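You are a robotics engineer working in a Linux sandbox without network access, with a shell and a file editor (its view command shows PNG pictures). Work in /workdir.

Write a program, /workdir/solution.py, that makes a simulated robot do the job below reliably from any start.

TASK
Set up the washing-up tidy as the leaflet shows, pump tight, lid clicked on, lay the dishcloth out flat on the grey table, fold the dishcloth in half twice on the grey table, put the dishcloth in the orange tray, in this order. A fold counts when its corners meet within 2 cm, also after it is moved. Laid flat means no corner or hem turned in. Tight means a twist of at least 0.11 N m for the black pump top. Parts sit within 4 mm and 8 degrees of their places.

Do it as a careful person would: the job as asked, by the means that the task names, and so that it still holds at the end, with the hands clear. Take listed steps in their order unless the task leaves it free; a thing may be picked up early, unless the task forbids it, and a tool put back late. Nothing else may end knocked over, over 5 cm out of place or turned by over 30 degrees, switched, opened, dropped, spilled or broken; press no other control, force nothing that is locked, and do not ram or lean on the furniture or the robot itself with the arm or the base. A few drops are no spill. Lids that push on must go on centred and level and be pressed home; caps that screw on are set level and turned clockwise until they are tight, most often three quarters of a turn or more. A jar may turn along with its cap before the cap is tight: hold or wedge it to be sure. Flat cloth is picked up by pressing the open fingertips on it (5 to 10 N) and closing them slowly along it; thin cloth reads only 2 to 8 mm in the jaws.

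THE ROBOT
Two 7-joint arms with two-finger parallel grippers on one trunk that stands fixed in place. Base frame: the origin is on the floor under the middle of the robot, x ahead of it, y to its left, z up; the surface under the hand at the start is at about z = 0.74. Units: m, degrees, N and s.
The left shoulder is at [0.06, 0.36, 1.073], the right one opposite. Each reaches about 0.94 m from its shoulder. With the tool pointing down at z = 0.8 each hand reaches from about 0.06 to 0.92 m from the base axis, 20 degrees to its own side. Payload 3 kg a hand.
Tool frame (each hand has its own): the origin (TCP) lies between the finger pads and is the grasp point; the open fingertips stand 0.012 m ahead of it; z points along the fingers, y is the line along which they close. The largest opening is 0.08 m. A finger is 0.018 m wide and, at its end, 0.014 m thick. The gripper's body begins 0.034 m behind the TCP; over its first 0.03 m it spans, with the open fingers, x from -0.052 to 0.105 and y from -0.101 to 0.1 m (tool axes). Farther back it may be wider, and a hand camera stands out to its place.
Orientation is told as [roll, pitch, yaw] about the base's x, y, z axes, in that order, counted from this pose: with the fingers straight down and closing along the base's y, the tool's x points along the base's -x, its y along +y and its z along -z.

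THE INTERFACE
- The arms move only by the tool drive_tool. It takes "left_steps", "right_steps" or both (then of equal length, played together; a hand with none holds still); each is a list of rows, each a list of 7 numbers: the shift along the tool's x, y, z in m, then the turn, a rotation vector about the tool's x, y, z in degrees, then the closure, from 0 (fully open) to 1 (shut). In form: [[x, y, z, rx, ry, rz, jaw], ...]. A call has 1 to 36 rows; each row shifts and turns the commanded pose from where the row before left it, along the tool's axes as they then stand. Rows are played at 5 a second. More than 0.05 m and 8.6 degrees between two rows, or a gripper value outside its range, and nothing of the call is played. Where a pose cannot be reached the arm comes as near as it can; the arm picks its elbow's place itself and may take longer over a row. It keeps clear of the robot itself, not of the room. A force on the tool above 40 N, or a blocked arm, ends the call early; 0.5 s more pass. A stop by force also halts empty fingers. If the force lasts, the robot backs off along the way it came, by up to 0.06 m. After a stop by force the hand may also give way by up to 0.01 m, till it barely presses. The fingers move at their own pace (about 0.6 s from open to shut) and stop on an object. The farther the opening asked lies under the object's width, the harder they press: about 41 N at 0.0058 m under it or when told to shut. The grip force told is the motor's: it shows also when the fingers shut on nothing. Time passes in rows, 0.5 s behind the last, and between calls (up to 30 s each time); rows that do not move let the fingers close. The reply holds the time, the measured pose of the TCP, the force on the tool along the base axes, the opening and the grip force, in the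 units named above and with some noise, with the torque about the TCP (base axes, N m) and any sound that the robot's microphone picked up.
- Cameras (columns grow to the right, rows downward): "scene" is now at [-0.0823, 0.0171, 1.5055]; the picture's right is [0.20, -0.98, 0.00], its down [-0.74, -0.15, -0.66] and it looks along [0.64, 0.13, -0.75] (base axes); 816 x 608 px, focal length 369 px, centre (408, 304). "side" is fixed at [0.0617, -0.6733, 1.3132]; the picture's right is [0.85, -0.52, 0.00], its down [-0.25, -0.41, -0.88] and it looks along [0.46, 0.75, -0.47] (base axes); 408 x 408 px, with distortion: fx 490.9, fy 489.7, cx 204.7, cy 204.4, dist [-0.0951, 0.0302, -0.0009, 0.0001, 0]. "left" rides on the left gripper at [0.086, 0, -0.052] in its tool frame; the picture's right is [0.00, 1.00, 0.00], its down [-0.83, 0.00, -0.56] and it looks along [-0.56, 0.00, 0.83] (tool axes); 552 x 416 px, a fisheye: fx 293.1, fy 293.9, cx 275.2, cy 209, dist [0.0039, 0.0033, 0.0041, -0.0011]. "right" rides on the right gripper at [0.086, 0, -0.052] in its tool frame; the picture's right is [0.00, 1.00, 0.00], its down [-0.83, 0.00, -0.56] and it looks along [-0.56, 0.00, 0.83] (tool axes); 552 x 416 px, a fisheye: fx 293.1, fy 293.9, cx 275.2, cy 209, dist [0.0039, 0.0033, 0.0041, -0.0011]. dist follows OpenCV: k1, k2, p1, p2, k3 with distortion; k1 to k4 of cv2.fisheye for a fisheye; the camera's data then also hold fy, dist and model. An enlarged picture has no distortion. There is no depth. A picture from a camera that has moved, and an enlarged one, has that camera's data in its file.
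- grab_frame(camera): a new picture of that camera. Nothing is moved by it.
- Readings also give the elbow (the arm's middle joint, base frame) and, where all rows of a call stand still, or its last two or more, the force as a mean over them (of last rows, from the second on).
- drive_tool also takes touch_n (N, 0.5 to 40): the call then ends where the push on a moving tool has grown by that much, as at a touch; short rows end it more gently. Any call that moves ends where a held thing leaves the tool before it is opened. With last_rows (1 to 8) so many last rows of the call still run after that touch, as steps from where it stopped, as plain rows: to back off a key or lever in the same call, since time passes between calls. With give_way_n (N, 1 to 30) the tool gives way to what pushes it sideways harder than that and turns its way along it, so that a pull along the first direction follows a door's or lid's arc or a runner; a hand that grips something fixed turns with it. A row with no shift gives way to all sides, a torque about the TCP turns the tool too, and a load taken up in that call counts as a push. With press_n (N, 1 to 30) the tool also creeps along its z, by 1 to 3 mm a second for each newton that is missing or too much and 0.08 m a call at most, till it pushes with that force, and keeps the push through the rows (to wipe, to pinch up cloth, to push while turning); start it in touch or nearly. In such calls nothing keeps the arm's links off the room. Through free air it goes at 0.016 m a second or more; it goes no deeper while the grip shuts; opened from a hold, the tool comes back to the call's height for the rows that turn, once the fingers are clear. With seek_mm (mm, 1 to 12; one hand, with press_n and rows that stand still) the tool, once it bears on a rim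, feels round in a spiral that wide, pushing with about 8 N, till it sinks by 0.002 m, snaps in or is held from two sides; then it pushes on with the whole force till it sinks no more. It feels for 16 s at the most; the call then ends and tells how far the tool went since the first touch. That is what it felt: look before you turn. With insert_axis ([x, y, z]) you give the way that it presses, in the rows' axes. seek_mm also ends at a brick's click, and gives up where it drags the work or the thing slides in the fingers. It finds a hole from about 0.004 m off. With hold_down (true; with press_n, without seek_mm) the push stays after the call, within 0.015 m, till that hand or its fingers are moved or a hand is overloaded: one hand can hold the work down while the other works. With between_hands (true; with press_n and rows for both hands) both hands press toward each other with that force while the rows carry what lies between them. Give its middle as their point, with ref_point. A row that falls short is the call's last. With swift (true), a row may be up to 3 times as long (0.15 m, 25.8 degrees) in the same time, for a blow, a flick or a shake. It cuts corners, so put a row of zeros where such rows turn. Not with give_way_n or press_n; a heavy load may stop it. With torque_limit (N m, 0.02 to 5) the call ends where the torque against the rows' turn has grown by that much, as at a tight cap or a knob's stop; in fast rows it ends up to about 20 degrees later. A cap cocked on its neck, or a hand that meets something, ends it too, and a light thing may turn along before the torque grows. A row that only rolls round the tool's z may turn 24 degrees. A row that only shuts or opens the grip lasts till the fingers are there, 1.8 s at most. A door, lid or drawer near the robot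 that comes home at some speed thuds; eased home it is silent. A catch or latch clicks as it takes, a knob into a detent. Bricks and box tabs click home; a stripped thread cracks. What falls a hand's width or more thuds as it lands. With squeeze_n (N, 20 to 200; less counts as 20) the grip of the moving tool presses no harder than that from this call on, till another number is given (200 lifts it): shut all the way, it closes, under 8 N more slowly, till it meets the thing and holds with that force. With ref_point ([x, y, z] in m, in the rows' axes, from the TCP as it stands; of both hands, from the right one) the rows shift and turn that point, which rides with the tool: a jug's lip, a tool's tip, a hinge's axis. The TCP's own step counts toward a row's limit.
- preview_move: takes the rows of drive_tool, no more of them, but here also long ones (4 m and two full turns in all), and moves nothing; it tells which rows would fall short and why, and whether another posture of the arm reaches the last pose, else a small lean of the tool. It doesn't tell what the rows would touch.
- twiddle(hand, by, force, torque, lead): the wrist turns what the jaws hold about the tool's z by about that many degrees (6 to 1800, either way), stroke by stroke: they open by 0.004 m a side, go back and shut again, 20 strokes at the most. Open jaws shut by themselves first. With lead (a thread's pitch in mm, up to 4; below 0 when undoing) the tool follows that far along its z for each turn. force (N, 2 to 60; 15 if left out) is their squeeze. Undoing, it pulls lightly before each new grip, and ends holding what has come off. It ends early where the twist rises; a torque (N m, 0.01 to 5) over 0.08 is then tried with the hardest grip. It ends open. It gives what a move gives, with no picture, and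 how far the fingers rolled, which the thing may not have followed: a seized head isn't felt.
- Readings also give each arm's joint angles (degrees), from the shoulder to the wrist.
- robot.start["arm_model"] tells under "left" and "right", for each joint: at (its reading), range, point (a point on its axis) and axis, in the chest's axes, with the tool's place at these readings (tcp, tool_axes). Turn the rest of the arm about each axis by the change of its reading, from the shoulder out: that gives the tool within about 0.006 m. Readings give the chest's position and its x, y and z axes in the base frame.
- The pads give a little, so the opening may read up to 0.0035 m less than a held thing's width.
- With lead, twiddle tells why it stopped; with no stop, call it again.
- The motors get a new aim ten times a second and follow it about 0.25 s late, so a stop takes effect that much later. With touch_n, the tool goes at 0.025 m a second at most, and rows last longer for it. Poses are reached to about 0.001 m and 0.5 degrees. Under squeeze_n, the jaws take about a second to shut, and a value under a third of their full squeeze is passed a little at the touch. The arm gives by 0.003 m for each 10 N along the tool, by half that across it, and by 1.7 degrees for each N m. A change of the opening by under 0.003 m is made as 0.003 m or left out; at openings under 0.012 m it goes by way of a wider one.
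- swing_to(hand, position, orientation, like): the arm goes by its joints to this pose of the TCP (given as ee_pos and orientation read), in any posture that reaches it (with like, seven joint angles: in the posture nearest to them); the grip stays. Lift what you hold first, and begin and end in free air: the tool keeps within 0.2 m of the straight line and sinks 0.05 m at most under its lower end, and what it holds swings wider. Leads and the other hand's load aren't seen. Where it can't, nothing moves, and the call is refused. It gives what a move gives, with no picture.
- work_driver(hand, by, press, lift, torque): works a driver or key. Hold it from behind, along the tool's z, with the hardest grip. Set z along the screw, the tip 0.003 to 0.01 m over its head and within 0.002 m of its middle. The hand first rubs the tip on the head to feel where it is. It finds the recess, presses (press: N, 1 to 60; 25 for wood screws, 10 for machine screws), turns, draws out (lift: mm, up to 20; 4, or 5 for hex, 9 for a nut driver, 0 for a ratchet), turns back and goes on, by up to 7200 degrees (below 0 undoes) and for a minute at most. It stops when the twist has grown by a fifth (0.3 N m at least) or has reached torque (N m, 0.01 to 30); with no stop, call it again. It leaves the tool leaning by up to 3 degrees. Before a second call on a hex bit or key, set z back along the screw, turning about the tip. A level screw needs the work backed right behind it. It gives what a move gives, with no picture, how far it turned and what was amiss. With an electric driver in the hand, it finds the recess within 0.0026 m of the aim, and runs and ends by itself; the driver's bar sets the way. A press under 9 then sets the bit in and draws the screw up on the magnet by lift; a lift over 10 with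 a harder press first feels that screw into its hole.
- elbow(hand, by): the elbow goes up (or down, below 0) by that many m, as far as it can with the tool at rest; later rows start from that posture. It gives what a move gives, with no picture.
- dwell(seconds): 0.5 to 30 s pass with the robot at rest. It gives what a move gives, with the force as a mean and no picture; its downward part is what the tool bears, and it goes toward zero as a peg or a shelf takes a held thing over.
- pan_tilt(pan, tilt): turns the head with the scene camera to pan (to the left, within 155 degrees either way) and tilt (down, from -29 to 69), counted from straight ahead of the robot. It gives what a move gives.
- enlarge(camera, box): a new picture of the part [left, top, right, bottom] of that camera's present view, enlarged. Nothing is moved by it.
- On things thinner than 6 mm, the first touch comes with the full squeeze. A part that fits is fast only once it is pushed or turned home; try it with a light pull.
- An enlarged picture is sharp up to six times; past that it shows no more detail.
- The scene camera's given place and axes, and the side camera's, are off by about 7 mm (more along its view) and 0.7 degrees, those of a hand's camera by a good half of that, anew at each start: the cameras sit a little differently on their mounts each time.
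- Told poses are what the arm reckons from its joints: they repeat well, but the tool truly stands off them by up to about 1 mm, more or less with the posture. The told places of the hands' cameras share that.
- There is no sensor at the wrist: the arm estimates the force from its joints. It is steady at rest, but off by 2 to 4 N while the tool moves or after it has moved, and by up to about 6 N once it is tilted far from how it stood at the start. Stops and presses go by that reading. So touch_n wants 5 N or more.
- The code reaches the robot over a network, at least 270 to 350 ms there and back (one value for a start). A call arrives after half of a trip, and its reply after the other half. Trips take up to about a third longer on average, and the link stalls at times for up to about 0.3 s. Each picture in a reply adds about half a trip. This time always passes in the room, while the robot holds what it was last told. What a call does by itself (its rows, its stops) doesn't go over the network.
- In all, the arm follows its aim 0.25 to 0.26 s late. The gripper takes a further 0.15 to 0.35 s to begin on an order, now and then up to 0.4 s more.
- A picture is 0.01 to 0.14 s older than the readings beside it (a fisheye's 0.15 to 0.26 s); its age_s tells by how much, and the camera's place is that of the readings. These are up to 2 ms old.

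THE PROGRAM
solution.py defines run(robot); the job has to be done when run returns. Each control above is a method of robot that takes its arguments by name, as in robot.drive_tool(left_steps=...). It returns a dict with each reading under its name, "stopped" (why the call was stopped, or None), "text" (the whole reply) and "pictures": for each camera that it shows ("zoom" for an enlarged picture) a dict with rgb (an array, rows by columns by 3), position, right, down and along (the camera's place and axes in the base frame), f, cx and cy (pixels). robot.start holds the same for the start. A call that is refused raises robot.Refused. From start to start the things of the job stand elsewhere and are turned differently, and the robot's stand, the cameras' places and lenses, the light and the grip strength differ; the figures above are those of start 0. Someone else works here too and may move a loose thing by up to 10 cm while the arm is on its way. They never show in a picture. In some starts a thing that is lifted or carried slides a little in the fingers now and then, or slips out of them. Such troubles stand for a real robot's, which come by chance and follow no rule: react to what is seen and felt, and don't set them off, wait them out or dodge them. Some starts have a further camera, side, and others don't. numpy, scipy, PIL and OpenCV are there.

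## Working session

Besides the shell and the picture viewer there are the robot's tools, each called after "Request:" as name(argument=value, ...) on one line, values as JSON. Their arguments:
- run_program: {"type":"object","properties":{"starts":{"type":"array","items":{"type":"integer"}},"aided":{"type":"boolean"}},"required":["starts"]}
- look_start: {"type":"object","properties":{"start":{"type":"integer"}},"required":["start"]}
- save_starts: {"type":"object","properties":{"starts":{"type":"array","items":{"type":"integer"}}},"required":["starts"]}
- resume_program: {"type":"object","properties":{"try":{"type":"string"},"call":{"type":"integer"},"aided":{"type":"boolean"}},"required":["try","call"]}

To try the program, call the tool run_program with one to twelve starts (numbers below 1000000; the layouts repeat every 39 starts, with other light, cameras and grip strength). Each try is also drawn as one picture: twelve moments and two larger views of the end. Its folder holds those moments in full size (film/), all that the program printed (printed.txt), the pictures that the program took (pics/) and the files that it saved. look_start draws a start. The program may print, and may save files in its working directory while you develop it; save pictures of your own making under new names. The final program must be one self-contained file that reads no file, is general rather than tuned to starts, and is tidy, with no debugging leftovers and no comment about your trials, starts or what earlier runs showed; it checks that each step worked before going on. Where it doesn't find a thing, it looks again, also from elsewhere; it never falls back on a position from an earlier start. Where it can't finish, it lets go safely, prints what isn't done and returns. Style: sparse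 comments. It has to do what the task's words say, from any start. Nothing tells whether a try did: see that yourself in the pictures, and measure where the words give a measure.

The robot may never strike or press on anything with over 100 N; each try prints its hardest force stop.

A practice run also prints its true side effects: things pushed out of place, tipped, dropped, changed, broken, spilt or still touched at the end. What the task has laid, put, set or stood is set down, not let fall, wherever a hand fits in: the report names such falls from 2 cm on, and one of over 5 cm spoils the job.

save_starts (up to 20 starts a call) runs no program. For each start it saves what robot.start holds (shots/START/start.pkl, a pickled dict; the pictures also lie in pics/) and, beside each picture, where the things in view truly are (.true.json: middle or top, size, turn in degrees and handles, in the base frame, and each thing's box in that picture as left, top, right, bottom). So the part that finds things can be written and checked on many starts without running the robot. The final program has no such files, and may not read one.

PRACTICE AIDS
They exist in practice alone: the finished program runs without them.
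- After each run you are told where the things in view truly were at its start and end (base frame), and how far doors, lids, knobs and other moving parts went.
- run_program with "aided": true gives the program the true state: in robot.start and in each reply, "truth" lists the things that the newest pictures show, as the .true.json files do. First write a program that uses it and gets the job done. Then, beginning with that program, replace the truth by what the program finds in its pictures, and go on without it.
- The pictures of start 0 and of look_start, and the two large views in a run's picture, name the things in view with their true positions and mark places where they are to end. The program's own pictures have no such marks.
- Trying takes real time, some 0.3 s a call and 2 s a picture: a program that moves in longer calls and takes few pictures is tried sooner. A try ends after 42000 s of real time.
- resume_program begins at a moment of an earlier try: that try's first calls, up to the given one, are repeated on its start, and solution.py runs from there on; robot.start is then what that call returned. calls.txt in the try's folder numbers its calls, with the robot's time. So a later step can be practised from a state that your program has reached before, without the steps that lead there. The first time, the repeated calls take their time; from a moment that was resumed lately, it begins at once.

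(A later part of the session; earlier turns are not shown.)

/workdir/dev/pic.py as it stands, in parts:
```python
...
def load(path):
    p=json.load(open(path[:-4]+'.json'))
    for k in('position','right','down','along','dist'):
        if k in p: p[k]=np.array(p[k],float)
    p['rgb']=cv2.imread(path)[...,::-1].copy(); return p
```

```bash
cd /workdir && cat src/g_laundry.py
```

```text
# ---------------------------------------------------------------- the dishcloth

# How to pinch a corner: how far inside it, at what angle to its bisector, and from what opening.
Nip = namedtuple('Nip', 'depth angle opening')
NIPS = [Nip(0.031, 90, 0.046), Nip(0.02, 0, 0.036), Nip(0.026, 90, 0.056)]
FLIPS = (-90, 90)
HEM_GRIP, CORNER_GRIP = 0.018, 0.026
NARROWEST = 0.056  # half the least distance between the two grips
SCOOPED = 9  # steps in a scoop


def pressing(pos, closing, gap):
    return [Mark(pos + 0.034 * UP, closing, 0, gap, 0.025), Mark(pos + 0.0135 * UP, closing, 0, gap, 0.005)]


def pinching(pos, closing, gap):
    way = pressing(pos, closing, gap)
    return way + [way[1]._replace(gap=0.014, pace=0.0023), way[1]._replace(gap=0, pace=0.03), Mark(pos + 0.03 * UP, closing, 0, 0, 0.01)]


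def stroking(corner, inward, closing):
    """Skims outward over a corner, which turns back what stands up there, and pats it down."""
    way = [(0.1, 0.05, 0.04), (0.095, 0.02, 0.015), (0.06, 0.0175, 0.015), (0.012, 0.0175, 0.01), (0.012, 0.013, 0.002), (0.012, 0.05, 0.02)]
    return [Mark(corner + inset * inward + height * UP, closing, 0, 0, pace) for inset, height, pace in way]


def dropping(pos, closing, side):
    low = at_height(pos, TABLE + 0.024)
    return [Mark(low, closing, 0, gap, 0.01) for gap in (0, 0.014, 0.046)] + [Mark(low + (0.02, 0.02 * side, 0.09), closing, 0, 0.046, 0.02)]


def scooping(tip, front, depth, tilt):
    """The lower finger goes under cloth that overhangs the table, turns it up and waits there for the other finger."""
    sine, cosine, overhang = np.sin(np.radians(tilt)), np.cos(np.radians(tilt)), front - tip[0]
    outside, under, top = -overhang - 0.008, min(depth * sine + 0.002 - 0.87 * overhang, -0.003), depth + 0.004 - overhang
    sunk = min(0.027, 0.078 * sine - 0.014)
    fingertip = [(outside, 0.025, 0.078, 0.025), (outside, -0.4 * sunk, 0.078, 0.012), (outside + 0.6 * sunk * sine, -sunk, 0.078, 0.006),
                 (under, -sunk, 0.078, 0.012), (under, -0.01, 0.078, 0.005), (0.6 * under + 0.4 * top, 0.002, 0.078, 0.005),
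                 (top, 0.014, 0.06, 0.005), (top, 0.014, 0.014, 0.005), (top, 0.014, 0, 0.03)]
    return [Mark(vec(front + x, tip[1], TABLE + z) + gap / 2 * vec(cosine, 0, sine) - 0.012 * vec(sine, 0, -cosine), 0, tilt, gap, pace)
            for x, z, gap, pace in fingertip]


def landing(goal, tilt, side):
    """Lays a scooped hem down on `goal` and sweeps the rear finger over it."""
    end = goal + (0.012 * np.sin(np.radians(tilt)) - 0.028, 0, 0.028)
    return [Mark(end, 0, -tilt, gap, 0.015) for gap in (0, 0.014, 0.022)] + [
        Mark(end + (0.04, 0, 0.004), 0, -0.8 * tilt, 0.022, 0.012), Mark(end + (0.04, 0.02 * side, 0.08), 0, -0.3 * tilt, 0.022, 0.02)]


def paging(tip, goal, tilt, end_tilt):
    """Carries a scooped hem over to the far one like a page."""
    arc = [(0.14, 0.25, tilt), (0.325, 0.375, 0.6 * tilt), (0.5, 0.41, 0), (0.675, 0.36, -0.6 * end_tilt), (0.81, 0.24, -end_tilt)]
    return [Mark(tip + share * (goal - tip) + height * norm(goal - tip) * UP, 0, angle, 0, 0.02) for share, height, angle in arc]


def stowing(start, goal, turn, tilt, end_tilt):
    """Lifts the packet by its corner and trails it down so that this corner ends on `goal`."""
    lifted, over = start + (0.13, 0, 0.22), goal + 0.21 * heading(turn) + 0.25 * UP
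    way = [Mark(start + (0.04, 0, 0.08), 0, tilt, 0, 0.025)] + [Mark(lifted + s * (over - lifted), s * turn, 15, 0, 0.025) for s in (0, 0.5, 1)]
    trail = [(0.2, 0.2, 0), (0.13, 0.14, 0), (0.07, 0.085, 0), (0.024, 0.04, 0), (0.024, 0.04, 0.014), (0.024, 0.042, 0.026),
             (-0.02, 0.055, 0.026), (-0.02, 0.12, 0.026)]
    return way + [Mark(goal + reach * heading(turn) + height * UP, turn, end_tilt, gap, 0.015) for reach, height, gap in trail]


class Laundry:
    """Lays the dishcloth flat, folds it and puts it in the tray, which is slid out of the way meanwhile."""

    def __init__(self, body, room, eyes):
        self.body, self.room, self.eyes, self.crew = body, room, eyes, Crew(body, room)
        self.front, self.near = room.front, min(room.front + 0.027, 0.46)
        self.lane = np.clip(room.wall - 0.609, -0.025, 0.02 if self.front > 0.27 else 0.005)
        self.middle = vec(self.front + 0.2, self.lane, TABLE)
        self.centre = room.cloth[:, :3].mean(0)
        # A table close to the robot leaves less room for a tilted hand.
        self.tilt, self.overhang, self.behind = (35, 0.019, 0.05) if self.front > 0.27 else (20, 0.013, 0.035)
        self.home, self.rounds, self.fumbles = None, iter(range(80)), 0

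    def work(self):
        self.home = self.eyes.find_tray()
        for attempt in range(3):
            try:
                self.make_room()
                quad = self.lay_flat()
                for step in (self.fold, self.fold, self.stow):
                    quad = np.roll(self.check_shape(self.insist(step, quad)), 1, 0)
                tray = self.room.things['tray']
                if (np.abs((quad - tray.pos) @ tray.axes) > np.array(BOXES['tray']) / 2).any():
                    raise Trouble('the dishcloth is not in the tray')
                return
            except Trouble as trouble:
                log('TROUBLE', trouble)  #DEV
                self.withdraw()
                if attempt == 2:
                    self.move_tray(self.home)
                    raise trouble

    def insist(self, step, quad):
        """Repeats a step that fails, for as long as the cloth keeps its shape."""
        self.quad = quad
        for _ in range(3):
            try:
                return step(self.quad)
            except Trouble as trouble:
                log('TROUBLE', trouble)  #DEV
                self.withdraw()
                seen = self.look()
                if self.pull_in(seen):
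                    seen = self.look()
                self.quad = matched(seen.quad(), self.quad)
                if np.abs(sides_of(self.quad) - sides_of(quad)).max() > 0.01:
                    raise trouble
        raise Trouble('the dishcloth cannot be gripped')

    def withdraw(self):
        """Lowers what is still held over the table, lets go and lifts the hands."""
        holding = [hand for hand in self.crew.hands if hand.jaw == 1 and hand.gap > 0.001 and hand.pos[2] > TABLE + 0.06]
        if holding:
            self.body.play({hand: hand.path(vec(self.front + 0.27, hand.pos[1], TABLE + 0.05), step=1, count=20) for hand in holding})
        for hand in self.crew.hands:
            if hand.pos[2] < TABLE + 0.06 or hand in holding:
                hand.set_gap(max(hand.gap, 0.03))
                hand.move(at_height(hand.pos, max(hand.pos[2], TABLE + 0.1)))

    def look(self):
        seen = self.eyes.find_cloth(at_height(self.centre, TABLE))
        self.centre = at_height(seen.centre, TABLE)
        return seen

    def make_room(self):
        """Gets the cloth off the tray and the tray to the back of the table."""
        parked = upright((min(self.front + 0.55, 0.94), self.room.wall - 0.789, TABLE), 90)
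        for _ in range(3):
            seen, tray = self.look(), self.room.things['tray']
            inside = solids_of('tray', tray)[0](seen.grid[seen.mask > 0] + 0.008 * UP) < -0.004
            if inside.mean() < 0.003:
                break
            if inside.mean() > 0.25:
                self.drag_out(self.centre + 0.004 * UP)
            else:
                self.slide(self.centre, self.centre + 0.08 * LEFT)
        self.move_tray(parked)

    def move_tray(self, goal):
        """Slides the tray by its near rim, sideways at the front of the table and lengthwise along the counter."""
        crew, hand = self.crew, self.body.right
        for _ in range(5):
            tray = self.eyes.find_tray()
            ahead = [max((sign * pose.axes[:, 1] for sign in (1, -1)), key=lambda a: a[0]) for pose in (tray, goal)]
            (start, end), yaws = (pose.pos - 0.1185 * a + 0.02 * UP for pose, a in zip((tray, goal), ahead)), bearing(np.array(ahead))
            if norm(tray.pos - goal.pos) < 0.012 and abs(yaws[1] - yaws[0]) < 6:
                return
            back = int(end[0] > start[0])
            bend = vec(min(start[0], end[0]), (start, end)[back][1], end[2]), yaws[back]
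            way = lambda pos, yaw: [
                Mark(start + 0.03 * UP, yaws[0], 0, 0.03, 0.025), Mark(start, yaws[0], 0, 0.03, 0.01), Mark(start, yaws[0], 0, 0, 0.03),
                Mark(*bend, 0, 0, 0.02), Mark(pos, yaw, 0, 0, 0.025), Mark(pos, yaw, 0, 0.03, 0.03), Mark(pos + 0.1 * UP, yaw, 0, 0.03, 0.03)]
            courses = [Course(cost + abs(lean) / 10, steps_of(hand, way(*stop), flip, lean), stop)
                       for cost, stop in ((0, (end, yaws[1])), (8, bend)) for flip in FLIPS for lean in (0, -8, 8, -16, 16)]
            plan = crew.alone(lambda _: courses, 'tray', hands=[hand])
            crew.arrive(plan)
            if crew.perform(plan, 1, 2, touch_n=8) or crew.perform(plan, 2, 3) or hand.gap < 0.001:
                crew.back_out(plan)
            else:
                crew.perform(plan, 3)
                pos, yaw = plan[hand].tag
                self.room.things['tray'] = upright(at_height(pos, TABLE) + 0.1185 * heading(yaw), yaw + 90)
        raise Trouble('the tray does not go where it should')

    def slide(self, start, end, turn=0.0, gap=0.07):
        """Drags the cloth under the fingertips."""
        def courses(hand):
            way = lambda closing: pressing(start, closing, gap) + [
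                Mark(start + share * (end - start) + height * UP, closing + share * turn, 0, gap, 0.012)
                for share, height in ((0.33, 0.0135), (0.67, 0.0135), (1, 0.0135), (1, 0.07))]
            return [Course(0, steps_of(hand, way(closing), 90), closing) for closing in range(-180, 180, 30)]

        log('SLIDE', start[:2].round(3), end[:2].round(3), round(turn)); mark(start, end)  #DEV
        plan = self.crew.alone(courses)
        self.crew.arrive(plan)
        self.crew.bear(plan, 4, None)
        self.centre = self.centre + (end - start) * (gap > 0)

    def pull_in(self, seen):
        """Slides the cloth onto the table if it hangs over the edge; gives whether it did."""
        overhangs = seen.edge[:, 0].min() < self.front + 0.003
        if overhangs:
            start = vec(max(self.centre[0], self.front + 0.04), self.centre[1:])
            self.slide(start, start + 0.05 * AHEAD)
        return overhangs

    def drag_out(self, pos):
        """Picks the cloth up with one hand and trails it over the free part of the table."""
        stops = [pos + 0.3 * UP, self.middle + (-0.1, 0, 0.33), self.middle + (0.13, 0, 0.04)]

        def courses(hand):
            way = lambda closing: pinching(pos, closing, 0.056) + [Mark(p, closing, 0, 0, 0.03) for p in stops] + dropping(stops[-1], closing, 0)
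            return [Course(0, steps_of(hand, way(closing), 90), closing) for closing in range(-180, 180, 30)]

        log('DRAG OUT'); mark(pos, text='drag out')  #DEV
        plan = self.crew.alone(courses, 'tray')
        self.crew.arrive(plan)
        self.crew.bear(plan, 8, 4)
        self.crew.check_grip(plan, 0.0012, 0.03)
        self.crew.perform(plan, 4)
        self.centre = self.middle

    def lay_flat(self):
        """Spreads the cloth by two corners, then turns it over and smooths it till it is quite flat."""
        tugs, misses, shares, smoothed, swivelled, passes = 0, 0, [], False, False, 0.9
        for _ in self.rounds:
            seen = self.look()
            try:
                if self.pull_in(seen):
                    continue
                if seen.share > 0.95 and not smoothed:
                    smoothed = True
                    self.smooth(seen.quad(), (2, 1), (3, 0))
                    continue
                flat = shares and seen.share > 0.9 and seen.flaw() < passes
                if flat and sides_of(seen.quad())[0] < CLOTH.mean():
                    return seen.quad()
                gaining = len(shares) < (4 if seen.share > 0.9 else 2) or seen.share > max(shares) + 0.03
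                if flat or not gaining and not swivelled and seen.share > 0.75:
                    shares, smoothed, swivelled = [0] if flat else [], False, True
                    self.swivel(seen.quad())
                elif gaining and misses < 3 and seen.share > 0.55 and np.diff(seen.near_side()) > 0.19:
                    smoothed = False
                    self.turn_over(seen)
                    misses, shares, passes = 0, shares + [seen.share], max(passes + 0.1 * (seen.share > 0.9), 1)
                elif seen.share < 0.45 and tugs < 2 and self.tug(seen):
                    tugs += 1
                else:
                    self.spread(seen, misses)
                    tugs, misses, shares, smoothed, swivelled = 0, 0, [], False, False
            except Trouble as trouble:
                log('TROUBLE', trouble)  #DEV
                tugs, misses = 0, misses + 1
                self.withdraw()
        raise Trouble('the dishcloth does not lie flat')

    def swivel(self, quad):
        """Gives the cloth a quarter turn, with the hands on two opposite corners if they can."""
        centre, end = quad.mean(0), self.middle + 0.02 * AHEAD
        log('SWIVEL'); mark(text='swivel')  #DEV
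        for quarter, corners in ((90, quad[[3, 1]]), (-90, quad[[0, 2]])):
            turn = quarter + 90 - bearing(quad[0] - quad[1])

            def courses(hand):
                arm = 0.65 * (corners[int(hand.side < 0)] - centre)
                way = lambda closing: pressing(centre + arm, closing, 0.03) + [
                    Mark(centre + min(2 * s, 1) * (end - centre) + spin(s * turn * UP) @ arm + height * UP, closing + s * turn, 0, 0.03, 0.012)
                    for s, height in [(n / 8, 0.0135) for n in range(1, 9)] + [(1, 0.07)]]
                return [Course(0, steps_of(hand, way(closing), 90), closing) for closing in range(-180, 180, 30)]

            try:
                plan = self.crew.together(courses)
            except Trouble:
                continue
            self.crew.arrive(plan)
            self.centre = end
            return self.crew.bear(plan, 4, None)
        self.slide(centre, end, 90)

    def smooth(self, quad, *groups):
        inward = unit(unit(np.roll(quad, 1, 0) - quad) + unit(np.roll(quad, -1, 0) - quad))
        log('SMOOTH'); mark(text='smooth')  #DEV
        for group in groups:
            way = lambda closing: sum((stroking(quad[i], inward[i], closing) for i in group), [])
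            plan = self.crew.alone(lambda hand: [Course(0, steps_of(hand, way(closing), 90), closing) for closing in range(-180, 180, 30)])
            self.crew.arrive(plan)
            self.crew.perform(plan, 1)

    def tug(self, seen):
        """Draws out the less clear end of the likeliest hem; gives whether there was need."""
        for first, second in seen.hems()[:1]:
            tip, chord = max(first, second, key=lambda tip: tip.misfit), first.pos - second.pos
            start = at_height(tip.pos, TABLE) + 0.016 * heading(tip.inward)
            end = start + 0.06 * unit(unit(start - self.centre) + 0.5 * unit(np.cross(chord, UP)))
            if (tip.misfit > 0.2 or norm(chord) < 0.17) and min(start[0], end[0]) > self.front + 0.03:
                log('TUG %.2f %.2f' % (first.misfit, second.misfit)); mark(first.pos, second.pos, text='tug')  #DEV
                try:
                    self.slide(start, end, gap=0)
                except Trouble:
                    return False
                return True
        return False

    def laying(self, y, drop):
        """Places for a held hem, from which what hangs below it is drawn over the table's edge onto its top."""
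        back, end = self.front - self.behind, self.near + drop
        ramp = np.linspace((back, y, TABLE + drop - 0.045), (end - 0.04, y, TABLE + 0.051), 5)
        return [vec(back, y, TABLE + drop + 0.05), *ramp, vec(end, y, TABLE + 0.036)]

    def spread(self, seen, misses):
        """Hangs the cloth from the likeliest hem and lays it down."""
        hems = [hem for hem in seen.hems() if min(tip.pos[0] for tip in hem) > self.front + 0.008][:3]
        first = misses // len(NIPS) % max(len(hems), 1)
        for tips in hems[first:] + hems[:first]:
            for away in (True, False):
                ends = tips if away else tips[::-1]
                if abs(wrap(90 - bearing(ends[0].pos - ends[1].pos))) < 115:
                    try:
                        plan, steps = self.plan_spread(dict(zip(self.crew.hands, ends)), NIPS[misses % len(NIPS)], away)
                    except Trouble:
                        continue
                    log('SPREAD', 'away' if away else 'toward', ['%.2f' % t.misfit for t in ends], 'nip', misses % 3); mark(*(t.pos for t in ends), text='spread')  #DEV
                    return self.hang_and_lay(plan, steps, 0.0065 + 0.0007 * misses)
            if self.present(*tips):
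                return
        tip = min(seen.tips(), key=lambda tip: tip.misfit, default=None)
        self.drag_out(at_height(tip.pos, TABLE) + 0.03 * heading(tip.inward) if tip and misses % 2 == 0 else self.centre)

    def present(self, left, right):
        """Slides the cloth so that these tips lie side by side at its back; gives whether there was need."""
        turn, end = wrap(90 - bearing(left.pos - right.pos)), self.middle + 0.02 * AHEAD
        end[1] -= (spin(turn * UP) @ ((left.pos + right.pos) / 2 - self.centre))[1]
        needed = abs(turn) > 20 or norm(end - self.centre) > 0.05
        if needed:
            self.slide(self.centre, end, np.clip(turn, -90, 90))
        return needed

    def plan_spread(self, tips, nip, away):
        """Gives a plan, and a function for its steps once the span between the hands is known."""
        places = {hand: at_height(tip.pos, TABLE) + nip.depth * heading(tip.inward) for hand, tip in tips.items()}
        bar = places[self.body.left] - places[self.body.right]
        swing, low = wrap(90 - bearing(bar)), places[self.body.right] + bar / 2 + 0.07 * UP
        top = vec(np.clip(low[0] - 0.1 * away, max(self.front + 0.1, 0.42), 0.62), self.lane, TABLE + 0.37)

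        def steps(hand, style, span, drop=0.305):
            (flip, skew, lean, end_lean), inward = style, tips[hand].inward
            start, arm = inward + nip.angle + skew, hand.side * unit(bar) * max(0.46 * norm(bar), 0.1)
            turn = swing + wrap((180 + 45 * hand.side if away else -45 * hand.side) - inward - swing) - skew
            way = pinching(places[hand], start, nip.opening)
            way += [Mark(low + s * (top - low) + spin(s * swing * UP) @ arm, start + s * turn, 0, 0, 0.045 if s else 0.01) for s in np.linspace(0, 1, 7)]
            way += [Mark(top + hand.side * span / 2 * LEFT, start + turn, 0, 0, 0.0035)]
            way += [Mark(pos, start + turn, 0, 0, 0.03) for pos in self.laying(self.lane + hand.side * span / 2, drop)]
            way += dropping(way[-1].pos, start + turn, hand.side)
            return steps_of(hand, way, flip, np.interp(range(len(way)), [5, 11], [lean, end_lean]))

        leans = [(0, 0), (0, -15), (0, 15), (-15, 0), (15, 0), (-15, -15), (15, 15), (-25, -15), (25, 15)]
        styles = [(flip, skew, *lean) for flip in FLIPS for skew in (0, -20, 20) for lean in leans]
        courses = lambda hand: [Course(abs(s[1]) / 15 + abs(s[2]) / 15 + abs(s[3]) / 30, steps(hand, s, 0.196) + steps(hand, s, 0.28, 0.25)[12:], s)
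                                for s in styles]
        return self.crew.together(courses), steps

    def hang_and_lay(self, plan, steps, thickest):
        crew, (left, right) = self.crew, self.crew.hands
        crew.arrive(plan)
        crew.bear(plan, 8, 4)
        crew.check_grip(plan, 0.0012, thickest)
        crew.perform(plan, 4, 5)
        if crew.perform(plan, 5, 6, **({'touch_n': 7} if norm(left.pos - right.pos) < 0.2 else {})):
            crew.back_out(plan)
            raise Trouble('the two grips are too close along the cloth')
        crew.perform(plan, 6, 12)
        if min(left.gap, right.gap) > 0.0008 and norm(left.pos - right.pos) < 0.32:
            crew.play({hand: steps(hand, course.tag, 0.33)[12:13] for hand, course in plan.items()}, touch_n=5)
        span = max(norm(left.pos - right.pos) - 0.004, 0.196)
        log('   SPAN %.3f' % span, left.gap, right.gap)  #DEV
        crew.play({hand: steps(hand, course.tag, span, CLOTH[int(span < 0.26)] - 0.025)[13:] for hand, course in plan.items()})
        self.centre = self.middle

    def offer(self, quad, count, y, overhang):
        """Slides the cloth till its first one or two corners hang over the table's edge; gives its corners."""
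        goal = vec(self.front - overhang, y, TABLE)
        for _ in range(4):
            turn = -bearing(quad[2] - quad[0] if count == 1 else np.cross(quad[0] - quad[1], UP))
            centre, point = quad.mean(0), quad[:count].mean(0)
            told_offer(quad, count, goal)  #DEV
            if np.abs(quad[:count, 0] - goal[0]).max() < 0.006 and abs(point[1] - y) < 0.015 and abs(turn) < 8:
                return quad
            end = goal + spin(turn * UP) @ (centre - point)
            self.slide(centre, end + 0.003 * unit(end - centre), turn)
            meant = end + (quad - centre) @ spin(turn * UP).T
            self.quad = quad = matched(self.look().quad(), meant)
            # What droops shows less overhang than it has.
            droops = quad[:count, 0] < self.front - 0.003
            quad[:count, 0] = np.where(droops, np.minimum(quad, meant)[:count, 0], quad[:count, 0])
        raise Trouble('the dishcloth does not slide to the edge of the table')

    def scoop(self, plan, least):
        crew = self.crew
        crew.arrive(plan)
        if crew.perform(plan, 1, 2, touch_n=10) or crew.perform(plan, 2, 4, touch_n=10):
            crew.back_out(plan)
            raise Trouble('a finger has met something at the edge of the table')
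        crew.perform(plan, 4, SCOOPED)
        self.fumbles += 1
        crew.check_grip(plan, least, 0.012)
        self.fumbles = 0

    def carry_hem(self, hem, courses_at):
        """Scoops a hem of this length as far inside its corners as both hands can, since a corner slips off the finger, and goes on."""
        for half in np.arange(max(hem / 2 - 0.04 - 0.015 * min(self.fumbles, 2), NARROWEST), max(hem / 2 - 0.02, 0.07), 0.007):
            courses = lambda hand: courses_at(hand, hand.side * half)
            with suppress(Trouble):
                plan = self.crew.together(courses)
                break
        else:
            raise Trouble('the hands cannot reach the hem together')
        log('   inset %.0f' % (500 * hem - 1000 * half))  #DEV
        self.scoop(plan, 0.0012)
        if all(abs(hand.q[2] - course.station.q[2]) < 20 for hand, course in plan.items()):
            return self.crew.perform(plan, SCOOPED)
        log('   REPLAN')  #DEV
        # An arm has put its elbow elsewhere than planned.
        rest = lambda hand: [c._replace(steps=c.steps[SCOOPED:]) for c in courses(hand) if c.tag[0] == plan[hand].tag[0]]
        self.crew.perform(self.crew.together(rest, from_here=True), 0)

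    def hem_courses(self, hand, tip, goal, arc, care=0.0):
        """Courses that scoop the hem at `tip`, follow arc(end tilt) and land it on `goal`."""
        ways = {tilt: scooping(tip, self.front, HEM_GRIP, self.tilt) + arc(tilt) + landing(goal, tilt, hand.side) for tilt in (25, 12, 0)}
        leans = [(lean, lean - hand.side * more) for lean in (0, -9, 9, -17, 17, -25, 25) for more in (0, 11)]
        return [Course(np.abs(lean).sum() / 30 + care * abs(lean[0]) + (25 - tilt) / 10, steps_of(hand, way, flip, np.interp(range(len(way)), [10, 12], lean)), (flip, lean, tilt))
                for tilt, way in ways.items() for flip in FLIPS for lean in leans]

    def turn_over(self, seen):
        """Hangs the cloth from its near hem and lays it down again."""
        quad = seen.quad()
        ends, length = seen.near_side(), CLOTH[int(sides_of(quad)[0] < 0.295)]
        log('TURN OVER', ends.round(3), length); mark(text='turn over')  #DEV
        quad = self.offer(quad, 2, self.lane, self.overhang)

        def courses(hand, offset):
            tip = quad[0] + (ends.mean() - offset) * unit(quad[1] - quad[0])
            arc = lambda tilt: [Mark(tip + (0.035, 0, 0.14), 0, self.tilt / 2, 0, 0.025)] + [
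                Mark(pos, 0, -share * tilt, 0, 0.03) for pos, share in zip(self.laying(tip[1], length - 0.023), (0, 0, 0.2, 0.5, 0.8, 1))]
            return self.hem_courses(hand, tip, vec(self.near + length, tip[1], TABLE), arc)

        self.carry_hem(ends[1] - ends[0], courses)
        self.centre = self.middle

    def fold(self, quad):
        """Folds the side from the first to the second corner onto the one opposite; gives where the corners should then be."""
        log('FOLD'); mark(text='fold')  #DEV
        first = sides_of(quad)[0] > 0.22
        allowance, layers, loose = (vec(0.0055, 0.001, 0), 2, (2, 3)) if first else (vec(0.001, 0.003, 0), 4, (3,))
        if self.fumbles and first:
            self.smooth(quad, (0, 1))
        quad = self.offer(quad, 2, self.lane, self.overhang)
        near, far = quad[:2], quad[:1:-1]

        def courses(hand, offset):
            tip = near.mean(0) + offset * unit(near[0] - near[1])
            goal = far.mean(0) + (offset + 0.002 * hand.side) * unit(far[0] - far[1]) + allowance
            return self.hem_courses(hand, tip, goal, lambda tilt: paging(tip, goal, self.tilt, tilt), 0.1)

        self.carry_hem(sides_of(quad)[0], courses)
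        folded = np.vstack([(near + far) / 2, quad[2:]])
        with suppress(Trouble):
            self.smooth(folded + 0.0011 * layers * UP, loose)
        return folded

    def check_shape(self, model):
        """The cloth's corners, if it has the model's shape."""
        self.centre = model.mean(0)
        seen = self.look()
        quad = matched(seen.quad(), model)
        errors = sides_of(quad) - sides_of(model)
        log('   SHAPE sides', np.round(sides_of(quad) * 1000), 'errors', np.round(errors * 1000), 'moved', np.round((quad - model)[:, :2] * 1000).tolist(), 'fill %.2f' % (seen.share * CLOTH.prod() / np.prod(sides_of(quad)) ** 0.5))  #DEV
        if np.abs(errors).max() > 0.018:
            raise Trouble('the corners of the dishcloth do not meet')
        return quad

    def stow(self, quad):
        """Takes the packet by its first corner, where all four of the cloth's lie, and lays it in the tray."""
        log('STOW'); mark(text='stow')  #DEV
        shape = (quad - quad[0]) @ spin(-bearing(quad[2] - quad[0]) * UP).T
        others = solids_of('tray', self.home) + self.room.solids('cloth', 'tray')[1:]
        ys = self.lane + np.arange(-0.04, 0.2, 0.01)
        rooms = np.array([clearance(others, balls(np.linspace(shape, np.roll(shape, 1, 0), 8).reshape(-1, 3) + (self.front - 0.027, y, TABLE + 0.01))) for y in ys])
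        quad = self.offer(quad, 1, ys[np.minimum(rooms, 0.04).argmax()], 0.008 + self.overhang)
        self.move_tray(self.home)
        return self.lay_in(quad)

    def lay_in(self, quad):
        tray, sides = self.room.things['tray'], quad[[1, 3]] - quad[0]
        turns = [wrap(bearing(sign * tray.axes[:, 1]) - bearing(max(sides, key=norm))) for sign in (1, -1)]
        models = {turn: tray.pos + (quad - quad.mean(0)) @ spin(turn * UP).T for turn in turns}
        starts = {tilt: scooping(quad[0], self.front, CORNER_GRIP, tilt) for tilt in (self.tilt, self.tilt - 5)}
        ways = [(abs(turn) / 90 + (self.tilt - tilt) / 3 + (35 - end_tilt) / 10, start + stowing(start[-1].pos, models[turn][0], turn, tilt, end_tilt), turn)
                for turn in turns for tilt, start in starts.items() for end_tilt in (35, 20, 5)]
        plan = self.crew.alone(lambda hand: [Course(cost + abs(lean) / 15, steps_of(hand, way, flip, np.interp(range(len(way)), [9, 12], [0, lean])), turn)
                                             for cost, way, turn in ways for flip in FLIPS for lean in (0, -12, 12, -24, 24)], 'tray')
        self.scoop(plan, 0.0035)
        self.crew.perform(plan, SCOOPED)
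        return models[next(iter(plan.values())).tag]
```

```bash
cd /workdir && cat src/h_run.py dev/r_mix.py dev/r_res.py dev/b.sh dev/h.sh dev/short.py; sed -n 465,474p runs/052_start277/calls.txt | cut -c1-400
```

```text
def run(robot):
    body, room = Body(robot), Room()
    eyes = Eyes(body, room)
    jobs = {'setting up the tidy': Tidy, 'laying out, folding and stowing the dishcloth': Laundry}
    if start_no() in _LOG.get('cloth first', ()): jobs = dict(list(jobs.items())[::-1])  #DEV
    try:
        eyes.explore()
        for job, worker in list(jobs.items()):
            worker(body, room, eyes).work()
            del jobs[job]
            log('DONE', job)  #DEV
        print('The tidy is set up and the folded dishcloth is in the tray.')
    except (Trouble, robot.Refused) as trouble:
        log('FAILED', trouble)  #DEV
        print(f'Not done: {"; ".join(jobs)} ({trouble}).')
    for hand in (body.left, body.right):
        with suppress(Trouble):
            hand.park(room.solids())
_look = Eyes.look
def look(self, wide=False):
    got = {}
    call = self.body.call
    def spy(control, **a):
        got['r'] = call(control, **a); return got['r']
    self.body.call = spy
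    try: sight = _look(self, wide)
    finally: del self.body.call
    if _LOG.get('keep') and 'runs' in os.getcwd():
        p = dict(got['r']['pictures']['left' if wide else 'zoom']); p['rgb'] = cv2.imencode('.png', np.asarray(p['rgb'], np.uint8))[1]
        with open('sights.pkl', 'ab') as f:
            pickle.dump(dict(tag=_LOG['keep'], n=_LOG['n'], wide=wide, picture=p, holder=self.hand.axes, tcp=self.hand.pos, gap=self.hand.gap, mount=self.mount, grey=self.grey,
                             truth={NAMES.get(k, k): v for k, v in _LOG['truth'].items()}, things={k: tuple(v) for k, v in self.room.things.items()},
                             edges=(self.room.front, self.room.wall), fitted=list(self.room.fitted), load=self.hand.load), f)
    return sight
Eyes.look = look
def topple(tidy, name, grip, origin, random):
    hand, room = tidy.hand, tidy.room
    solids, options = room.solids()[1:], []
    for k in range(150):
        yaw = random.uniform(0, 360); foot = origin.pos + random.normal(0, 0.02 + k / 3000, 3) * (1, 1, 0)
        if foot[0] < room.front + 0.09 or clearance(solids, spheres_of(name, toppled(name, foot + ROUND[name][-1][-1] / 2 * heading(yaw), yaw))) < 0.008: continue
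        for roll in range(0, 360, 90):
            pose = Pose(at_height(foot, TABLE + ROUND[name][0][0] * np.sin(np.radians(55))), spin(yaw * UP) @ spin([0, 55, 0]) @ spin(roll * UP))
            options.append((*tool_on(pose, grip), k / 50, yaw))
    station = hand.swing(hand.stations(options, room.solids(), OPEN, 0.1), room.solids())
    tidy.lower(station.pos, 0.008); hand.set_gap(OPEN); tidy.origin, hand.load = None, np.zeros((0, 4))
    hand.move(station.above)
    log('TOPPLED', name, 'toward', round(station.tag))
    return station.tag
_run, _pick = run, Tidy.pick
def pick(self, name, stations, width):
    origin = self.room.things[name]
    grip = _pick(self, name, stations, width)
    if name in _LOG.get('topple', []) and not lies(origin):
        _LOG['topple'].remove(name)
        topple(self, name, grip, origin, np.random.default_rng(start_no()))
        raise Trouble('toppled ' + name)
    return grip
Tidy.pick = pick
_move = Hand.move
def move(self, pos=None, axes=None, step=0.03, **options):
    tidy = _LOG.get('tidy')
    if tidy and step == 0.02 and tidy.origin and len(self.load) and self.side > 0:
        name = next(n for n in PARTS if n not in tidy.room.things)
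        if name in _LOG['drop']:
            _LOG['drop'].remove(name); random = _LOG['random']; room = tidy.room
            own = np.vstack([PALM, finger_spheres(OPEN)])
            for k in range(200):
                tilt = spin(random.uniform(0, 12) * heading(random.uniform(0, 360))) @ self.aim.axes
                if k == 0: swing = random.uniform() < 0.5
                top = self.aim.pos + (RISE if swing else random.uniform(0.07, RISE)) * UP
                end = top + swing * random.uniform(0.3, 1) * at_height(room.seat(name) - top, 0)
                more = 0.04 * unit(end - top) if swing else 0.02 * UP
                if clearance(room.solids(), carried(np.vstack([own, self.load]), np.linspace(top, end + more, 12), tilt)).min() > 0.004: break
            else:
                tilt, end, more = self.aim.axes, top, 0.02 * UP
            _move(self, top, step=0.02); way = self.path(end, tilt, 0.02)
            way += [(p, a, 0.0) for p, a, _ in self.path(end + more, count=2, start=way[-1])]
            self.body.play({self: way + way[-1:] * 2}); self.set_gap(OPEN)
            log('DROPPED', name, 'in swing' if swing else 'in lift', end)
            raise Trouble('dropped ' + name)
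    return _move(self, pos, axes, step, **options)
Hand.move = move
_work = Tidy.work
def work(self):
    if _LOG.get('drop'): _LOG['tidy'] = self
    _work(self)
Tidy.work = work
_scoop = Laundry.scoop
def scoop(self, plan, least):
    _scoop(self, plan, least)
    self.body.call('grab_frame', camera='scene'); C = true_cloth()[0]; left = list(plan)[0]
    log('   SCOOPED', np.round(1000 * (C[np.argsort(C[:, 0])] - left.pos)).astype(int).tolist(), 'span %.0f' % (1000 * norm(left.pos - list(plan)[-1].pos)))
Laundry.scoop = scoop
def run(robot):
    n = start_no(); _LOG['keep'] = 'x'
    _LOG['cap'] = 3200; _LOG['cloth first'] = range(1000, 2000)
    if 2000 <= n < 3000:
        _LOG['topple'] = [['bottle', 'tin'], ['brush', 'tin'], ['bottle', 'brush']][n % 3]; Laundry.work = lambda self: None
    if 4000 <= n < 6000:
        _LOG['random'] = r = np.random.default_rng(n); Laundry.work = lambda self: None
        _LOG['drop'] = list(r.choice(list(PARTS), 4, replace=False, p=np.array([3, 2, 2, 3, 5, 0.3]) / 15.3)); log('WILL DROP', _LOG['drop'])
    if 1000 <= n < 2000: Tidy.work = lambda self: None
    try: _run(robot)
    except TimeoutError: log('FAILED cap'); print('cap')
    C, op, top = true_cloth()
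    print('corners apart %.0f mm, open %.2f' % (1000 * norm(C[:, None] - C).max(), op))

def restore(robot, src, n):
    resumed(robot)
    K = []
    with open('/workdir/runs/%s/sights.pkl' % src, 'rb') as f:
        with suppress(EOFError):
            while True: K.append(pickle.load(f))
    K = [k for k in K if k['n'] <= n]
    body, room = Body(robot), Room()
    eyes = Eyes(body, room); k = K[-1]
    eyes.mount, eyes.grey, room.things, (room.front, room.wall), room.fitted = k['mount'], k['grey'], {a: Pose(*b) for a, b in k['things'].items()}, k['edges'], k['fitted']
    return body, room, eyes
SHOTS = []
def peek(body, hand, text):
    r = body.call('grab_frame', camera='scene'); C = true_cloth()[0]
    im = np.asarray(body.call('grab_frame', camera=hand.name)['pictures'][hand.name]['rgb'], np.uint8)[150:400, 130:420, ::-1].copy()
    cv2.putText(im, text, (5, 20), 0, 0.6, (0, 255, 255), 2); SHOTS.append(im)
    ims = SHOTS + [0 * im] * (-len(SHOTS) % 6); cv2.imwrite('/tmp/peek.png', np.vstack([np.hstack(ims[i:i + 6]) for i in range(0, len(ims), 6)]))
    print(text, 'gap %.1f' % (1000 * hand.gap), ' '.join('(%.0f %.0f %.0f)' % tuple(1000 * c) for c in (C - hand.pos) @ hand.axes), 'z', np.round(1000 * (C[:, 2] - TABLE)), 'max %.0f' % (1000 * norm(C[:, None] - C).max()))
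_perform = Crew.perform
def perform(self, plan, first, last=None, **options):
    hand = next(iter(plan)); last = last or len(plan[hand].steps); stopped = False
    cuts = [first] + [c for c in CUTS if first < c < last] + [last]
    for a, b in zip(cuts, cuts[1:]):
        stopped = stopped or _perform(self, plan, a, b, **options)
        if b in CUTS: peek(self.body, hand, str(b))
    return stopped
Crew.perform = perform
def run(robot):
    src, n, CUTS[:] = open('/workdir/dev/res.txt').read().split()[0], int(open('/workdir/dev/res.txt').read().split()[1]), map(int, open('/workdir/dev/res.txt').read().split()[2:])
    body, room, eyes = restore(robot, src, n)
    body.call('grab_frame', camera='scene'); C = true_cloth()[0]
    room.cloth = balls(C.mean(0) + (0.1, 0, 0), 0.02)
    w = Laundry(body, room, eyes); w.home = room.things['tray']
    quad = w.look().quad(); quad = np.roll(quad, -quad[:, 0].argmin(), 0); quad[0, 0] = min(quad[0, 0], room.front - 0.008 - w.overhang)
    w.check_shape(w.lay_in(quad))
    C = true_cloth()[0]; print('end', np.round(1000 * (C - C.mean(0))).tolist(), 'max %.0f' % (1000 * norm(C[:, None] - C).max()))
CUTS = []
cd /workdir
if [ "$1" = final ]; then python3 dev/build.py final src/a_core.py src/b_room.py src/c_view.py src/e_sheet.py src/d_parts.py src/f_tidy.py src/g_courses.py src/g_laundry.py src/h_run.py
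else python3 dev/build.py $2 src/a_core.py src/b_room.py src/c_view.py dev/told.py src/e_sheet.py src/d_parts.py src/f_tidy.py src/g_courses.py src/g_laundry.py src/h_run.py dev/$1.py; fi
sh /workdir/dev/g.sh $1 | sed -E 's/\([-0-9 ]+\) \([-0-9 ]+\) \([-0-9 ]+\) \([-0-9 ]+\) \| //; s/the dishcloth does not slide to the edge of the table/NOSLIDE/; s/TURN OVER \[[^]]*\]/TURN/; s/0\.00([0-9])/\1/g; s/(flaws \[[^]]*\]) \[[^]]*\]/\1/; s/ +/ /g' | awk '{ if (NF<=7) {skip++; last=$0} else { if (skip>1) printf("(+%d) ",skip); else if (skip==1) printf("(+1) "); skip=0; print } }' | cut -c1-190
"""short.py RUN...: calls whose rows fell short."""
import pickle,glob,sys,re,collections
for d in sorted(glob.glob('/workdir/runs/*_start*')):
    if d.split('/')[3][:3] not in sys.argv[1:]: continue
    R=[]
    with open(d+'/rec.pkl','rb') as f:
        while True:
            try: R.append(pickle.load(f))
            except EOFError: break
    phase={}; cur=''
    for l in open(d+'/log.txt'):
        m=re.match(r'(FOLD|STOW|TURN|SPREAD|SLIDE|SMOOTH|SWIVEL|PLAN \w+|DRAG)',l)
        if m: cur=m.group(1) if m.group(1)!='SLIDE' else cur.split('/')[0]+'/S'
        if l.startswith('CLOTH'): cur=cur.split('/')[0]
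        m=re.match(r'  #(\d+)',l)
        if m: phase[int(m.group(1))]=cur
    for n,(c,a,r) in enumerate(R,1):
        t=r.get('text','')
        m=re.search(r'[^\n]*(short|not reach|near as)[^\n]*',t)
        if m: print(d.split('/')[3],n,phase.get(n),m.group(0)[:230])
465 1007.1 s drive_tool
466 1010.9 s drive_tool
467 1011.3 s grab_frame
468 1014.0 s drive_tool
469 1020.0 s drive_tool
470 1022.5 s swing_to
471 1024.7 s swing_to
472 1028.7 s swing_to
473 1029.1 s enlarge
474 1031.6 s swing_to
```

```bash
cd /workdir/dev && python3 - <<'E'
import pickle, numpy as np
R=[]
with open('/workdir/runs/052_start277/rec.pkl','rb') as f:
    while True:
        try: R.append(pickle.load(f))
        except EOFError: break
for n in (464,465,466,468,469):
    c,a,r=R[n-1]
    print('-----',n,c,{k:(len(v) if isinstance(v,list) else v) for k,v in a.items()}, list(r.keys()) if n==468 else '')
    print('\n'.join(l[:400] for l in r.get('text','').split('\n') if not l.startswith('left_') and 'chest' not in l)[:1500])
print(np.round(np.array(R[467][1]['right_steps']),3))
E
python3 short.py 052 051 | head -20
```

```text
----- 464 drive_tool {'right_steps': 3, 'touch_n': 10} 
t: 1004.7
right_ee_pos: [0.3806, 0.2138, 0.7613]
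right_orientation: [-34.9, -0.2, 89.8]
right_ft_force: [0.4, -0.9, 1.4]
right_ft_torque: [-0.1, 0.06, -0.09]
right_finger_gap: 0.0779
right_grasp_force: 0.1
right_joint angles: [64.9, 44.6, -0.7, 103.5, -66.1, 33.8, 32.1]
right_elbow: [0.1801, -0.1062, 1.2399]
right joints allow a turn about the tool's z of: [160.0, -240.0]
head pan, tilt: [19.5, 50.1]
----- 465 drive_tool {'right_steps': 6, 'touch_n': 10} 
t: 1007.1
right_ee_pos: [0.4088, 0.2138, 0.7454]
right_orientation: [-34.9, -0.2, 89.8]
right_ft_force: [0.6, -1.6, -0.2]
right_ft_torque: [-0.08, -0.1, -0.15]
right_finger_gap: 0.0779
right_grasp_force: 0.1
right_joint angles: [63.1, 48.3, -1.5, 99.7, -66.4, 32.2, 30.4]
right_elbow: [0.194, -0.1021, 1.2219]
right joints allow a turn about the tool's z of: [160.0, -240.0]
head pan, tilt: [19.5, 50.1]
----- 466 drive_tool {'right_steps': 15} 
t: 1010.9
right_ee_pos: [0.3866, 0.2138, 0.7636]
right_orientation: [-35.2, 0.0, 89.9]
right_ft_force: [2.5, -1.4, 2.3]
right_ft_torque: [0.07, 0.18, -0.2]
right_finger_gap: 0.0042
right_grasp_force: 41.2
right_joint angles: [64.5, 44.6, -0.7, 103.1, -66.1, 34.0, 31.3]
right_elbow: [0.182, -0.1069, 1.24]
right joints allow a turn about the tool's z of: [160.0, -240.0]
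head pan, tilt: [19.5, 50.1]
----- 468 drive_tool {'right_steps': 36} ['stopped', 'text', 't', 'left_ee_pos', 'left_orientation', 'left_ft_force', 'left_ft_torque', 'left_finger_gap', 'left_grasp_force', 'left_joint angles', 'left_elbow', 'right_ee_pos', 'right_orientation', 'right_ft_force', 'right_ft_torque', 'right_finger_gap', 'right_grasp_force', 'right_joint angles', 'right_elbow', 'right hand out of reach, approached as far as the arm can', "right joints allow a turn about the tool's z of", 'chest position', 'chest axes', 'head pan, tilt', 'truth']
t: 1014.0
right_ee_pos: [0.4799, 0.2142, 0.9268]
right_orientation: [-22.7, 0.0, 89.7]
right_ft_force: [-0.4, -1.3, 0.0]
right_ft_torque: [-0.15, -0.08, -0.24]
right_finger_gap: 0.0042
right_grasp_force: 40.4
right_joint angles: [46.3, 33.1, 12.1, 97.1, -38.2, 43.6, -7.4]
right_elbow: [0.214, -0.174, 1.294]
right hand out of reach, approached as far as the arm can: row 9 (row 9: the arm would meet the other arm; short by 0.021 m and 2.0 degrees)
right joints allow a turn about the tool's z of: [140.0, -50.0]
head pan, tilt: [19.5, 50.1]
----- 469 drive_tool {'right_steps': 24} 
t: 1020.0
right_ee_pos: [0.3064, 0.2139, 0.9264]
right_orientation: [-22.5, 0.1, 90.2]
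right_ft_force: [-0.5, 0.4, -0.7]
right_ft_torque: [-0.22, -0.25, -0.29]
right_finger_gap: 0.0262
right_grasp_force: 0.1
right_joint angles: [56.1, 21.7, 15.2, 114.2, -40.2, 44.0, 8.9]
right_elbow: [0.1488, -0.189, 1.3372]
right joints allow a turn about the tool's z of: [140.0, -230.0]
head pan, tilt: [19.5, 50.1]
[[-0.000e+00 -2.000e-02 -1.100e-02 -4.770e-01  0.000e+00  0.000e+00
   1.000e+00]
 [-0.000e+00 -2.000e-02 -1.100e-02 -4.770e-01  0.000e+00  0.000e+00
   1.000e+00]
 [-0.000e+00 -1.900e-02 -1.100e-02 -4.770e-01  0.000e+00  0.000e+00
   1.000e+00]
 [-0.000e+00 -1.900e-02 -1.100e-02 -4.770e-01  0.000e+00  0.000e+00
   1.000e+00]
 [-0.000e+00 -2.200e-02 -1.000e-02 -2.585e+00  0.000e+00  0.000e+00
   1.000e+00]
 [-0.000e+00 -2.100e-02 -1.100e-02 -2.585e+00  0.000e+00  0.000e+00
   1.000e+00]
 [-0.000e+00 -2.100e-02 -1.200e-02 -2.585e+00  0.000e+00  0.000e+00
   1.000e+00]
 [-0.000e+00 -2.000e-02 -1.300e-02 -2.585e+00  0.000e+00  0.000e+00
   1.000e+00]
 [-0.000e+00 -2.000e-02 -1.300e-02 -2.585e+00  0.000e+00  0.000e+00
   1.000e+00]
 [-0.000e+00 -1.900e-02 -1.400e-02 -2.585e+00  0.000e+00  0.000e+00
   1.000e+00]
 [-0.000e+00 -1.800e-02 -1.500e-02 -2.585e+00  0.000e+00  0.000e+00
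   1.000e+00]
 [ 2.100e-02 -8.000e-03  2.000e-03 -0.000e+00  7.450e-01  2.780e+00
   1.000e+00]
 [ 2.100e-02 -9.000e-03  2.000e-03  0.000e+00  7.450e-01  2.780e+00
   1.000e+00]
 [ 2.000e-02 -1.000e-02  2.000e-03  0.000e+00  7.450e-01  2.780e+00
   1.000e+00]
 [ 2.000e-02 -1.100e-02  2.000e-03  0.000e+00  7.450e-01  2.780e+00
   1.000e+00]
 [ 1.900e-02 -1.200e-02  3.000e-03 -0.000e+00  7.450e-01  2.780e+00
   1.000e+00]
 [ 1.800e-02 -1.300e-02  3.000e-03  0.000e+00  7.450e-01  2.780e+00
   1.000e+00]
 [ 1.800e-02 -1.300e-02  3.000e-03  0.000e+00  7.450e-01  2.780e+00
   1.000e+00]
 [ 1.700e-02 -1.400e-02  3.000e-03 -0.000e+00  7.450e-01  2.780e+00
   1.000e+00]
 [ 1.600e-02 -1.500e-02  4.000e-03  0.000e+00  7.450e-01  2.780e+00
   1.000e+00]
 [ 1.500e-02 -1.600e-02  4.000e-03  0.000e+00  7.450e-01  2.780e+00
   1.000e+00]
 [ 1.500e-02 -1.700e-02  4.000e-03  0.000e+00  7.450e-01  2.780e+00
   1.000e+00]
 [ 1.400e-02 -1.700e-02  4.000e-03 -0.000e+00  7.450e-01  2.780e+00
   1.000e+00]
 [ 1.300e-02 -1.800e-02  4.000e-03  0.000e+00  7.450e-01  2.780e+00
   1.000e+00]
 [ 1.200e-02 -1.900e-02  5.000e-03 -0.000e+00  7.450e-01  2.780e+00
   1.000e+00]
 [ 1.100e-02 -1.900e-02  5.000e-03 -0.000e+00  7.450e-01  2.780e+00
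   1.000e+00]
 [ 1.000e-02 -2.000e-02  5.000e-03  0.000e+00  7.450e-01  2.780e+00
   1.000e+00]
 [ 0.000e+00  6.000e-03  1.100e-02  5.000e+00 -0.000e+00 -0.000e+00
   1.000e+00]
 [ 0.000e+00  7.000e-03  1.100e-02  5.000e+00  0.000e+00 -0.000e+00
   1.000e+00]
 [-0.000e+00  8.000e-03  1.000e-02  5.000e+00  0.000e+00 -0.000e+00
   1.000e+00]
 [ 0.000e+00  8.000e-03  1.000e-02  5.000e+00 -0.000e+00  0.000e+00
   1.000e+00]
 [ 0.000e+00  1.300e-02  1.000e-03  0.000e+00  0.000e+00 -0.000e+00
   1.000e+00]
 [ 0.000e+00  1.300e-02  1.000e-03  0.000e+00  0.000e+00 -0.000e+00
   1.000e+00]
 [ 0.000e+00  1.300e-02  1.000e-03  0.000e+00  0.000e+00 -0.000e+00
   1.000e+00]
 [ 0.000e+00  1.300e-02  1.000e-03 -0.000e+00  0.000e+00 -0.000e+00
   1.000e+00]
 [ 0.000e+00  1.300e-02  1.000e-03  0.000e+00  0.000e+00 -0.000e+00
   1.000e+00]]
052_start275 389 STOW right hand out of reach, approached as far as the arm can: row 4 (row 4: the arm would meet the robot's body; short by 0.005 m and 0.0 degrees)
052_start277 468 STOW right hand out of reach, approached as far as the arm can: row 9 (row 9: the arm would meet the other arm; short by 0.021 m and 2.0 degrees)
```

```bash
cd /workdir/dev && ls ../runs | sed 's/_start.*//' | sort -u | tr '\n' ' '; echo; python3 short.py 040 041 042 043 044 045 046 047 048 049 050 | cut -c1-250 | sed 's/hand out of reach, approached as far as the arm can//' | head -50; grep -n "#38[6-9]\|#39[0-2]" ../runs/052_start275/log.txt | cut -c1-260
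```

```text
002 003 004 005 006 007 008 009 010 011 012 013 014 015 016 017 018 019 020 021 022 023 024 025 026 027 028 029 030 031 032 033 034 035 036 037 038 039 040 041 042 043 044 045 046 047 048 049 050 051 052 
046_start245 433 STOW right : row 4 (row 4: the arm would meet the robot's body; short by 0.004 m and 0.0 degrees)
046_start249 415 STOW right : row 4 (row 4: the arm would meet the robot's body; short by 0.005 m and 0.0 degrees)
046_start251 510 STOW right : row 3 (row 3: the arm would meet the robot's body; short by 0.005 m and 0.0 degrees)
047_start4018 345 PLAN brush left : row 2 (row 2: joint 4, 6 at its end (1 is at the shoulder); short by 0.031 m and 0.0 degrees)
047_start4018 361 PLAN brush left : row 1 (row 1: joint 4 at its end (1 is at the shoulder); short by 0.031 m and 0.0 degrees)
047_start4018 377 PLAN brush left : row 1 (row 1: joint 4 at its end (1 is at the shoulder); short by 0.031 m and 0.0 degrees)
047_start4018 393 PLAN brush left : row 1 (row 1: joint 4 at its end (1 is at the shoulder); short by 0.031 m and 0.0 degrees)
047_start4018 409 PLAN brush left : row 2 (row 2: joint 4, 6 at its end (1 is at the shoulder); short by 0.031 m and 0.0 degrees)
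047_start4018 425 PLAN brush left : row 1 (row 1: joint 4 at its end (1 is at the shoulder); short by 0.031 m and 0.0 degrees)
047_start4018 441 PLAN brush left : row 2 (row 2: joint 4, 6 at its end (1 is at the shoulder); short by 0.031 m and 0.0 degrees)
047_start4018 457 PLAN brush left : row 1 (row 1: joint 4 at its end (1 is at the shoulder); short by 0.031 m and 0.0 degrees)
047_start4018 473 PLAN brush left : row 2 (row 2: joint 4, 6 at its end (1 is at the shoulder); short by 0.031 m and 0.0 degrees)
551:  #386 t859.5 swing  R[0.2747,-0.0655,0.867] o[-35.0,0.1,89.8] F[0.5,0.1,0.0] T[-0.23,0.22,-0.03] g0.0780  
552:  #387 t861.1 drive[4]  R[0.2749,-0.0653,0.7971] o[-35.1,0.1,90.1] F[1.3,-1.0,2.0] T[-0.18,0.14,0.18] g0.0780  
553:  #388 t863.4 drive[3] {'touch_n': 10} R[0.2744,-0.0658,0.7613] o[-35.1,0.1,90.1] F[2.7,-0.6,1.5] T[0.0,0.12,0.32] g0.0780  
554:  #389 t865.0 drive[6] {'touch_n': 10} R[0.281,-0.0658,0.7505] o[-35.0,0.1,90.1] F[2.3,2.2,1.3] T[-0.35,0.14,-0.03] g0.0780  
555:  #390 t869.3 drive[17]  R[0.2822,-0.0659,0.7639] o[-35.1,0.0,90.1] F[2.7,-1.1,1.3] T[-0.06,0.18,0.28] g0.0043  
557:  #391 t-1.0 grab_ {'camera': 'scene'}   
559:  #392 t877.8 drive[36]  R[0.6342,-0.1914,0.8794] o[-34.8,-0.1,38.2] F[-0.6,0.9,0.3] T[-0.1,0.0,0.12] g0.0043  
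```

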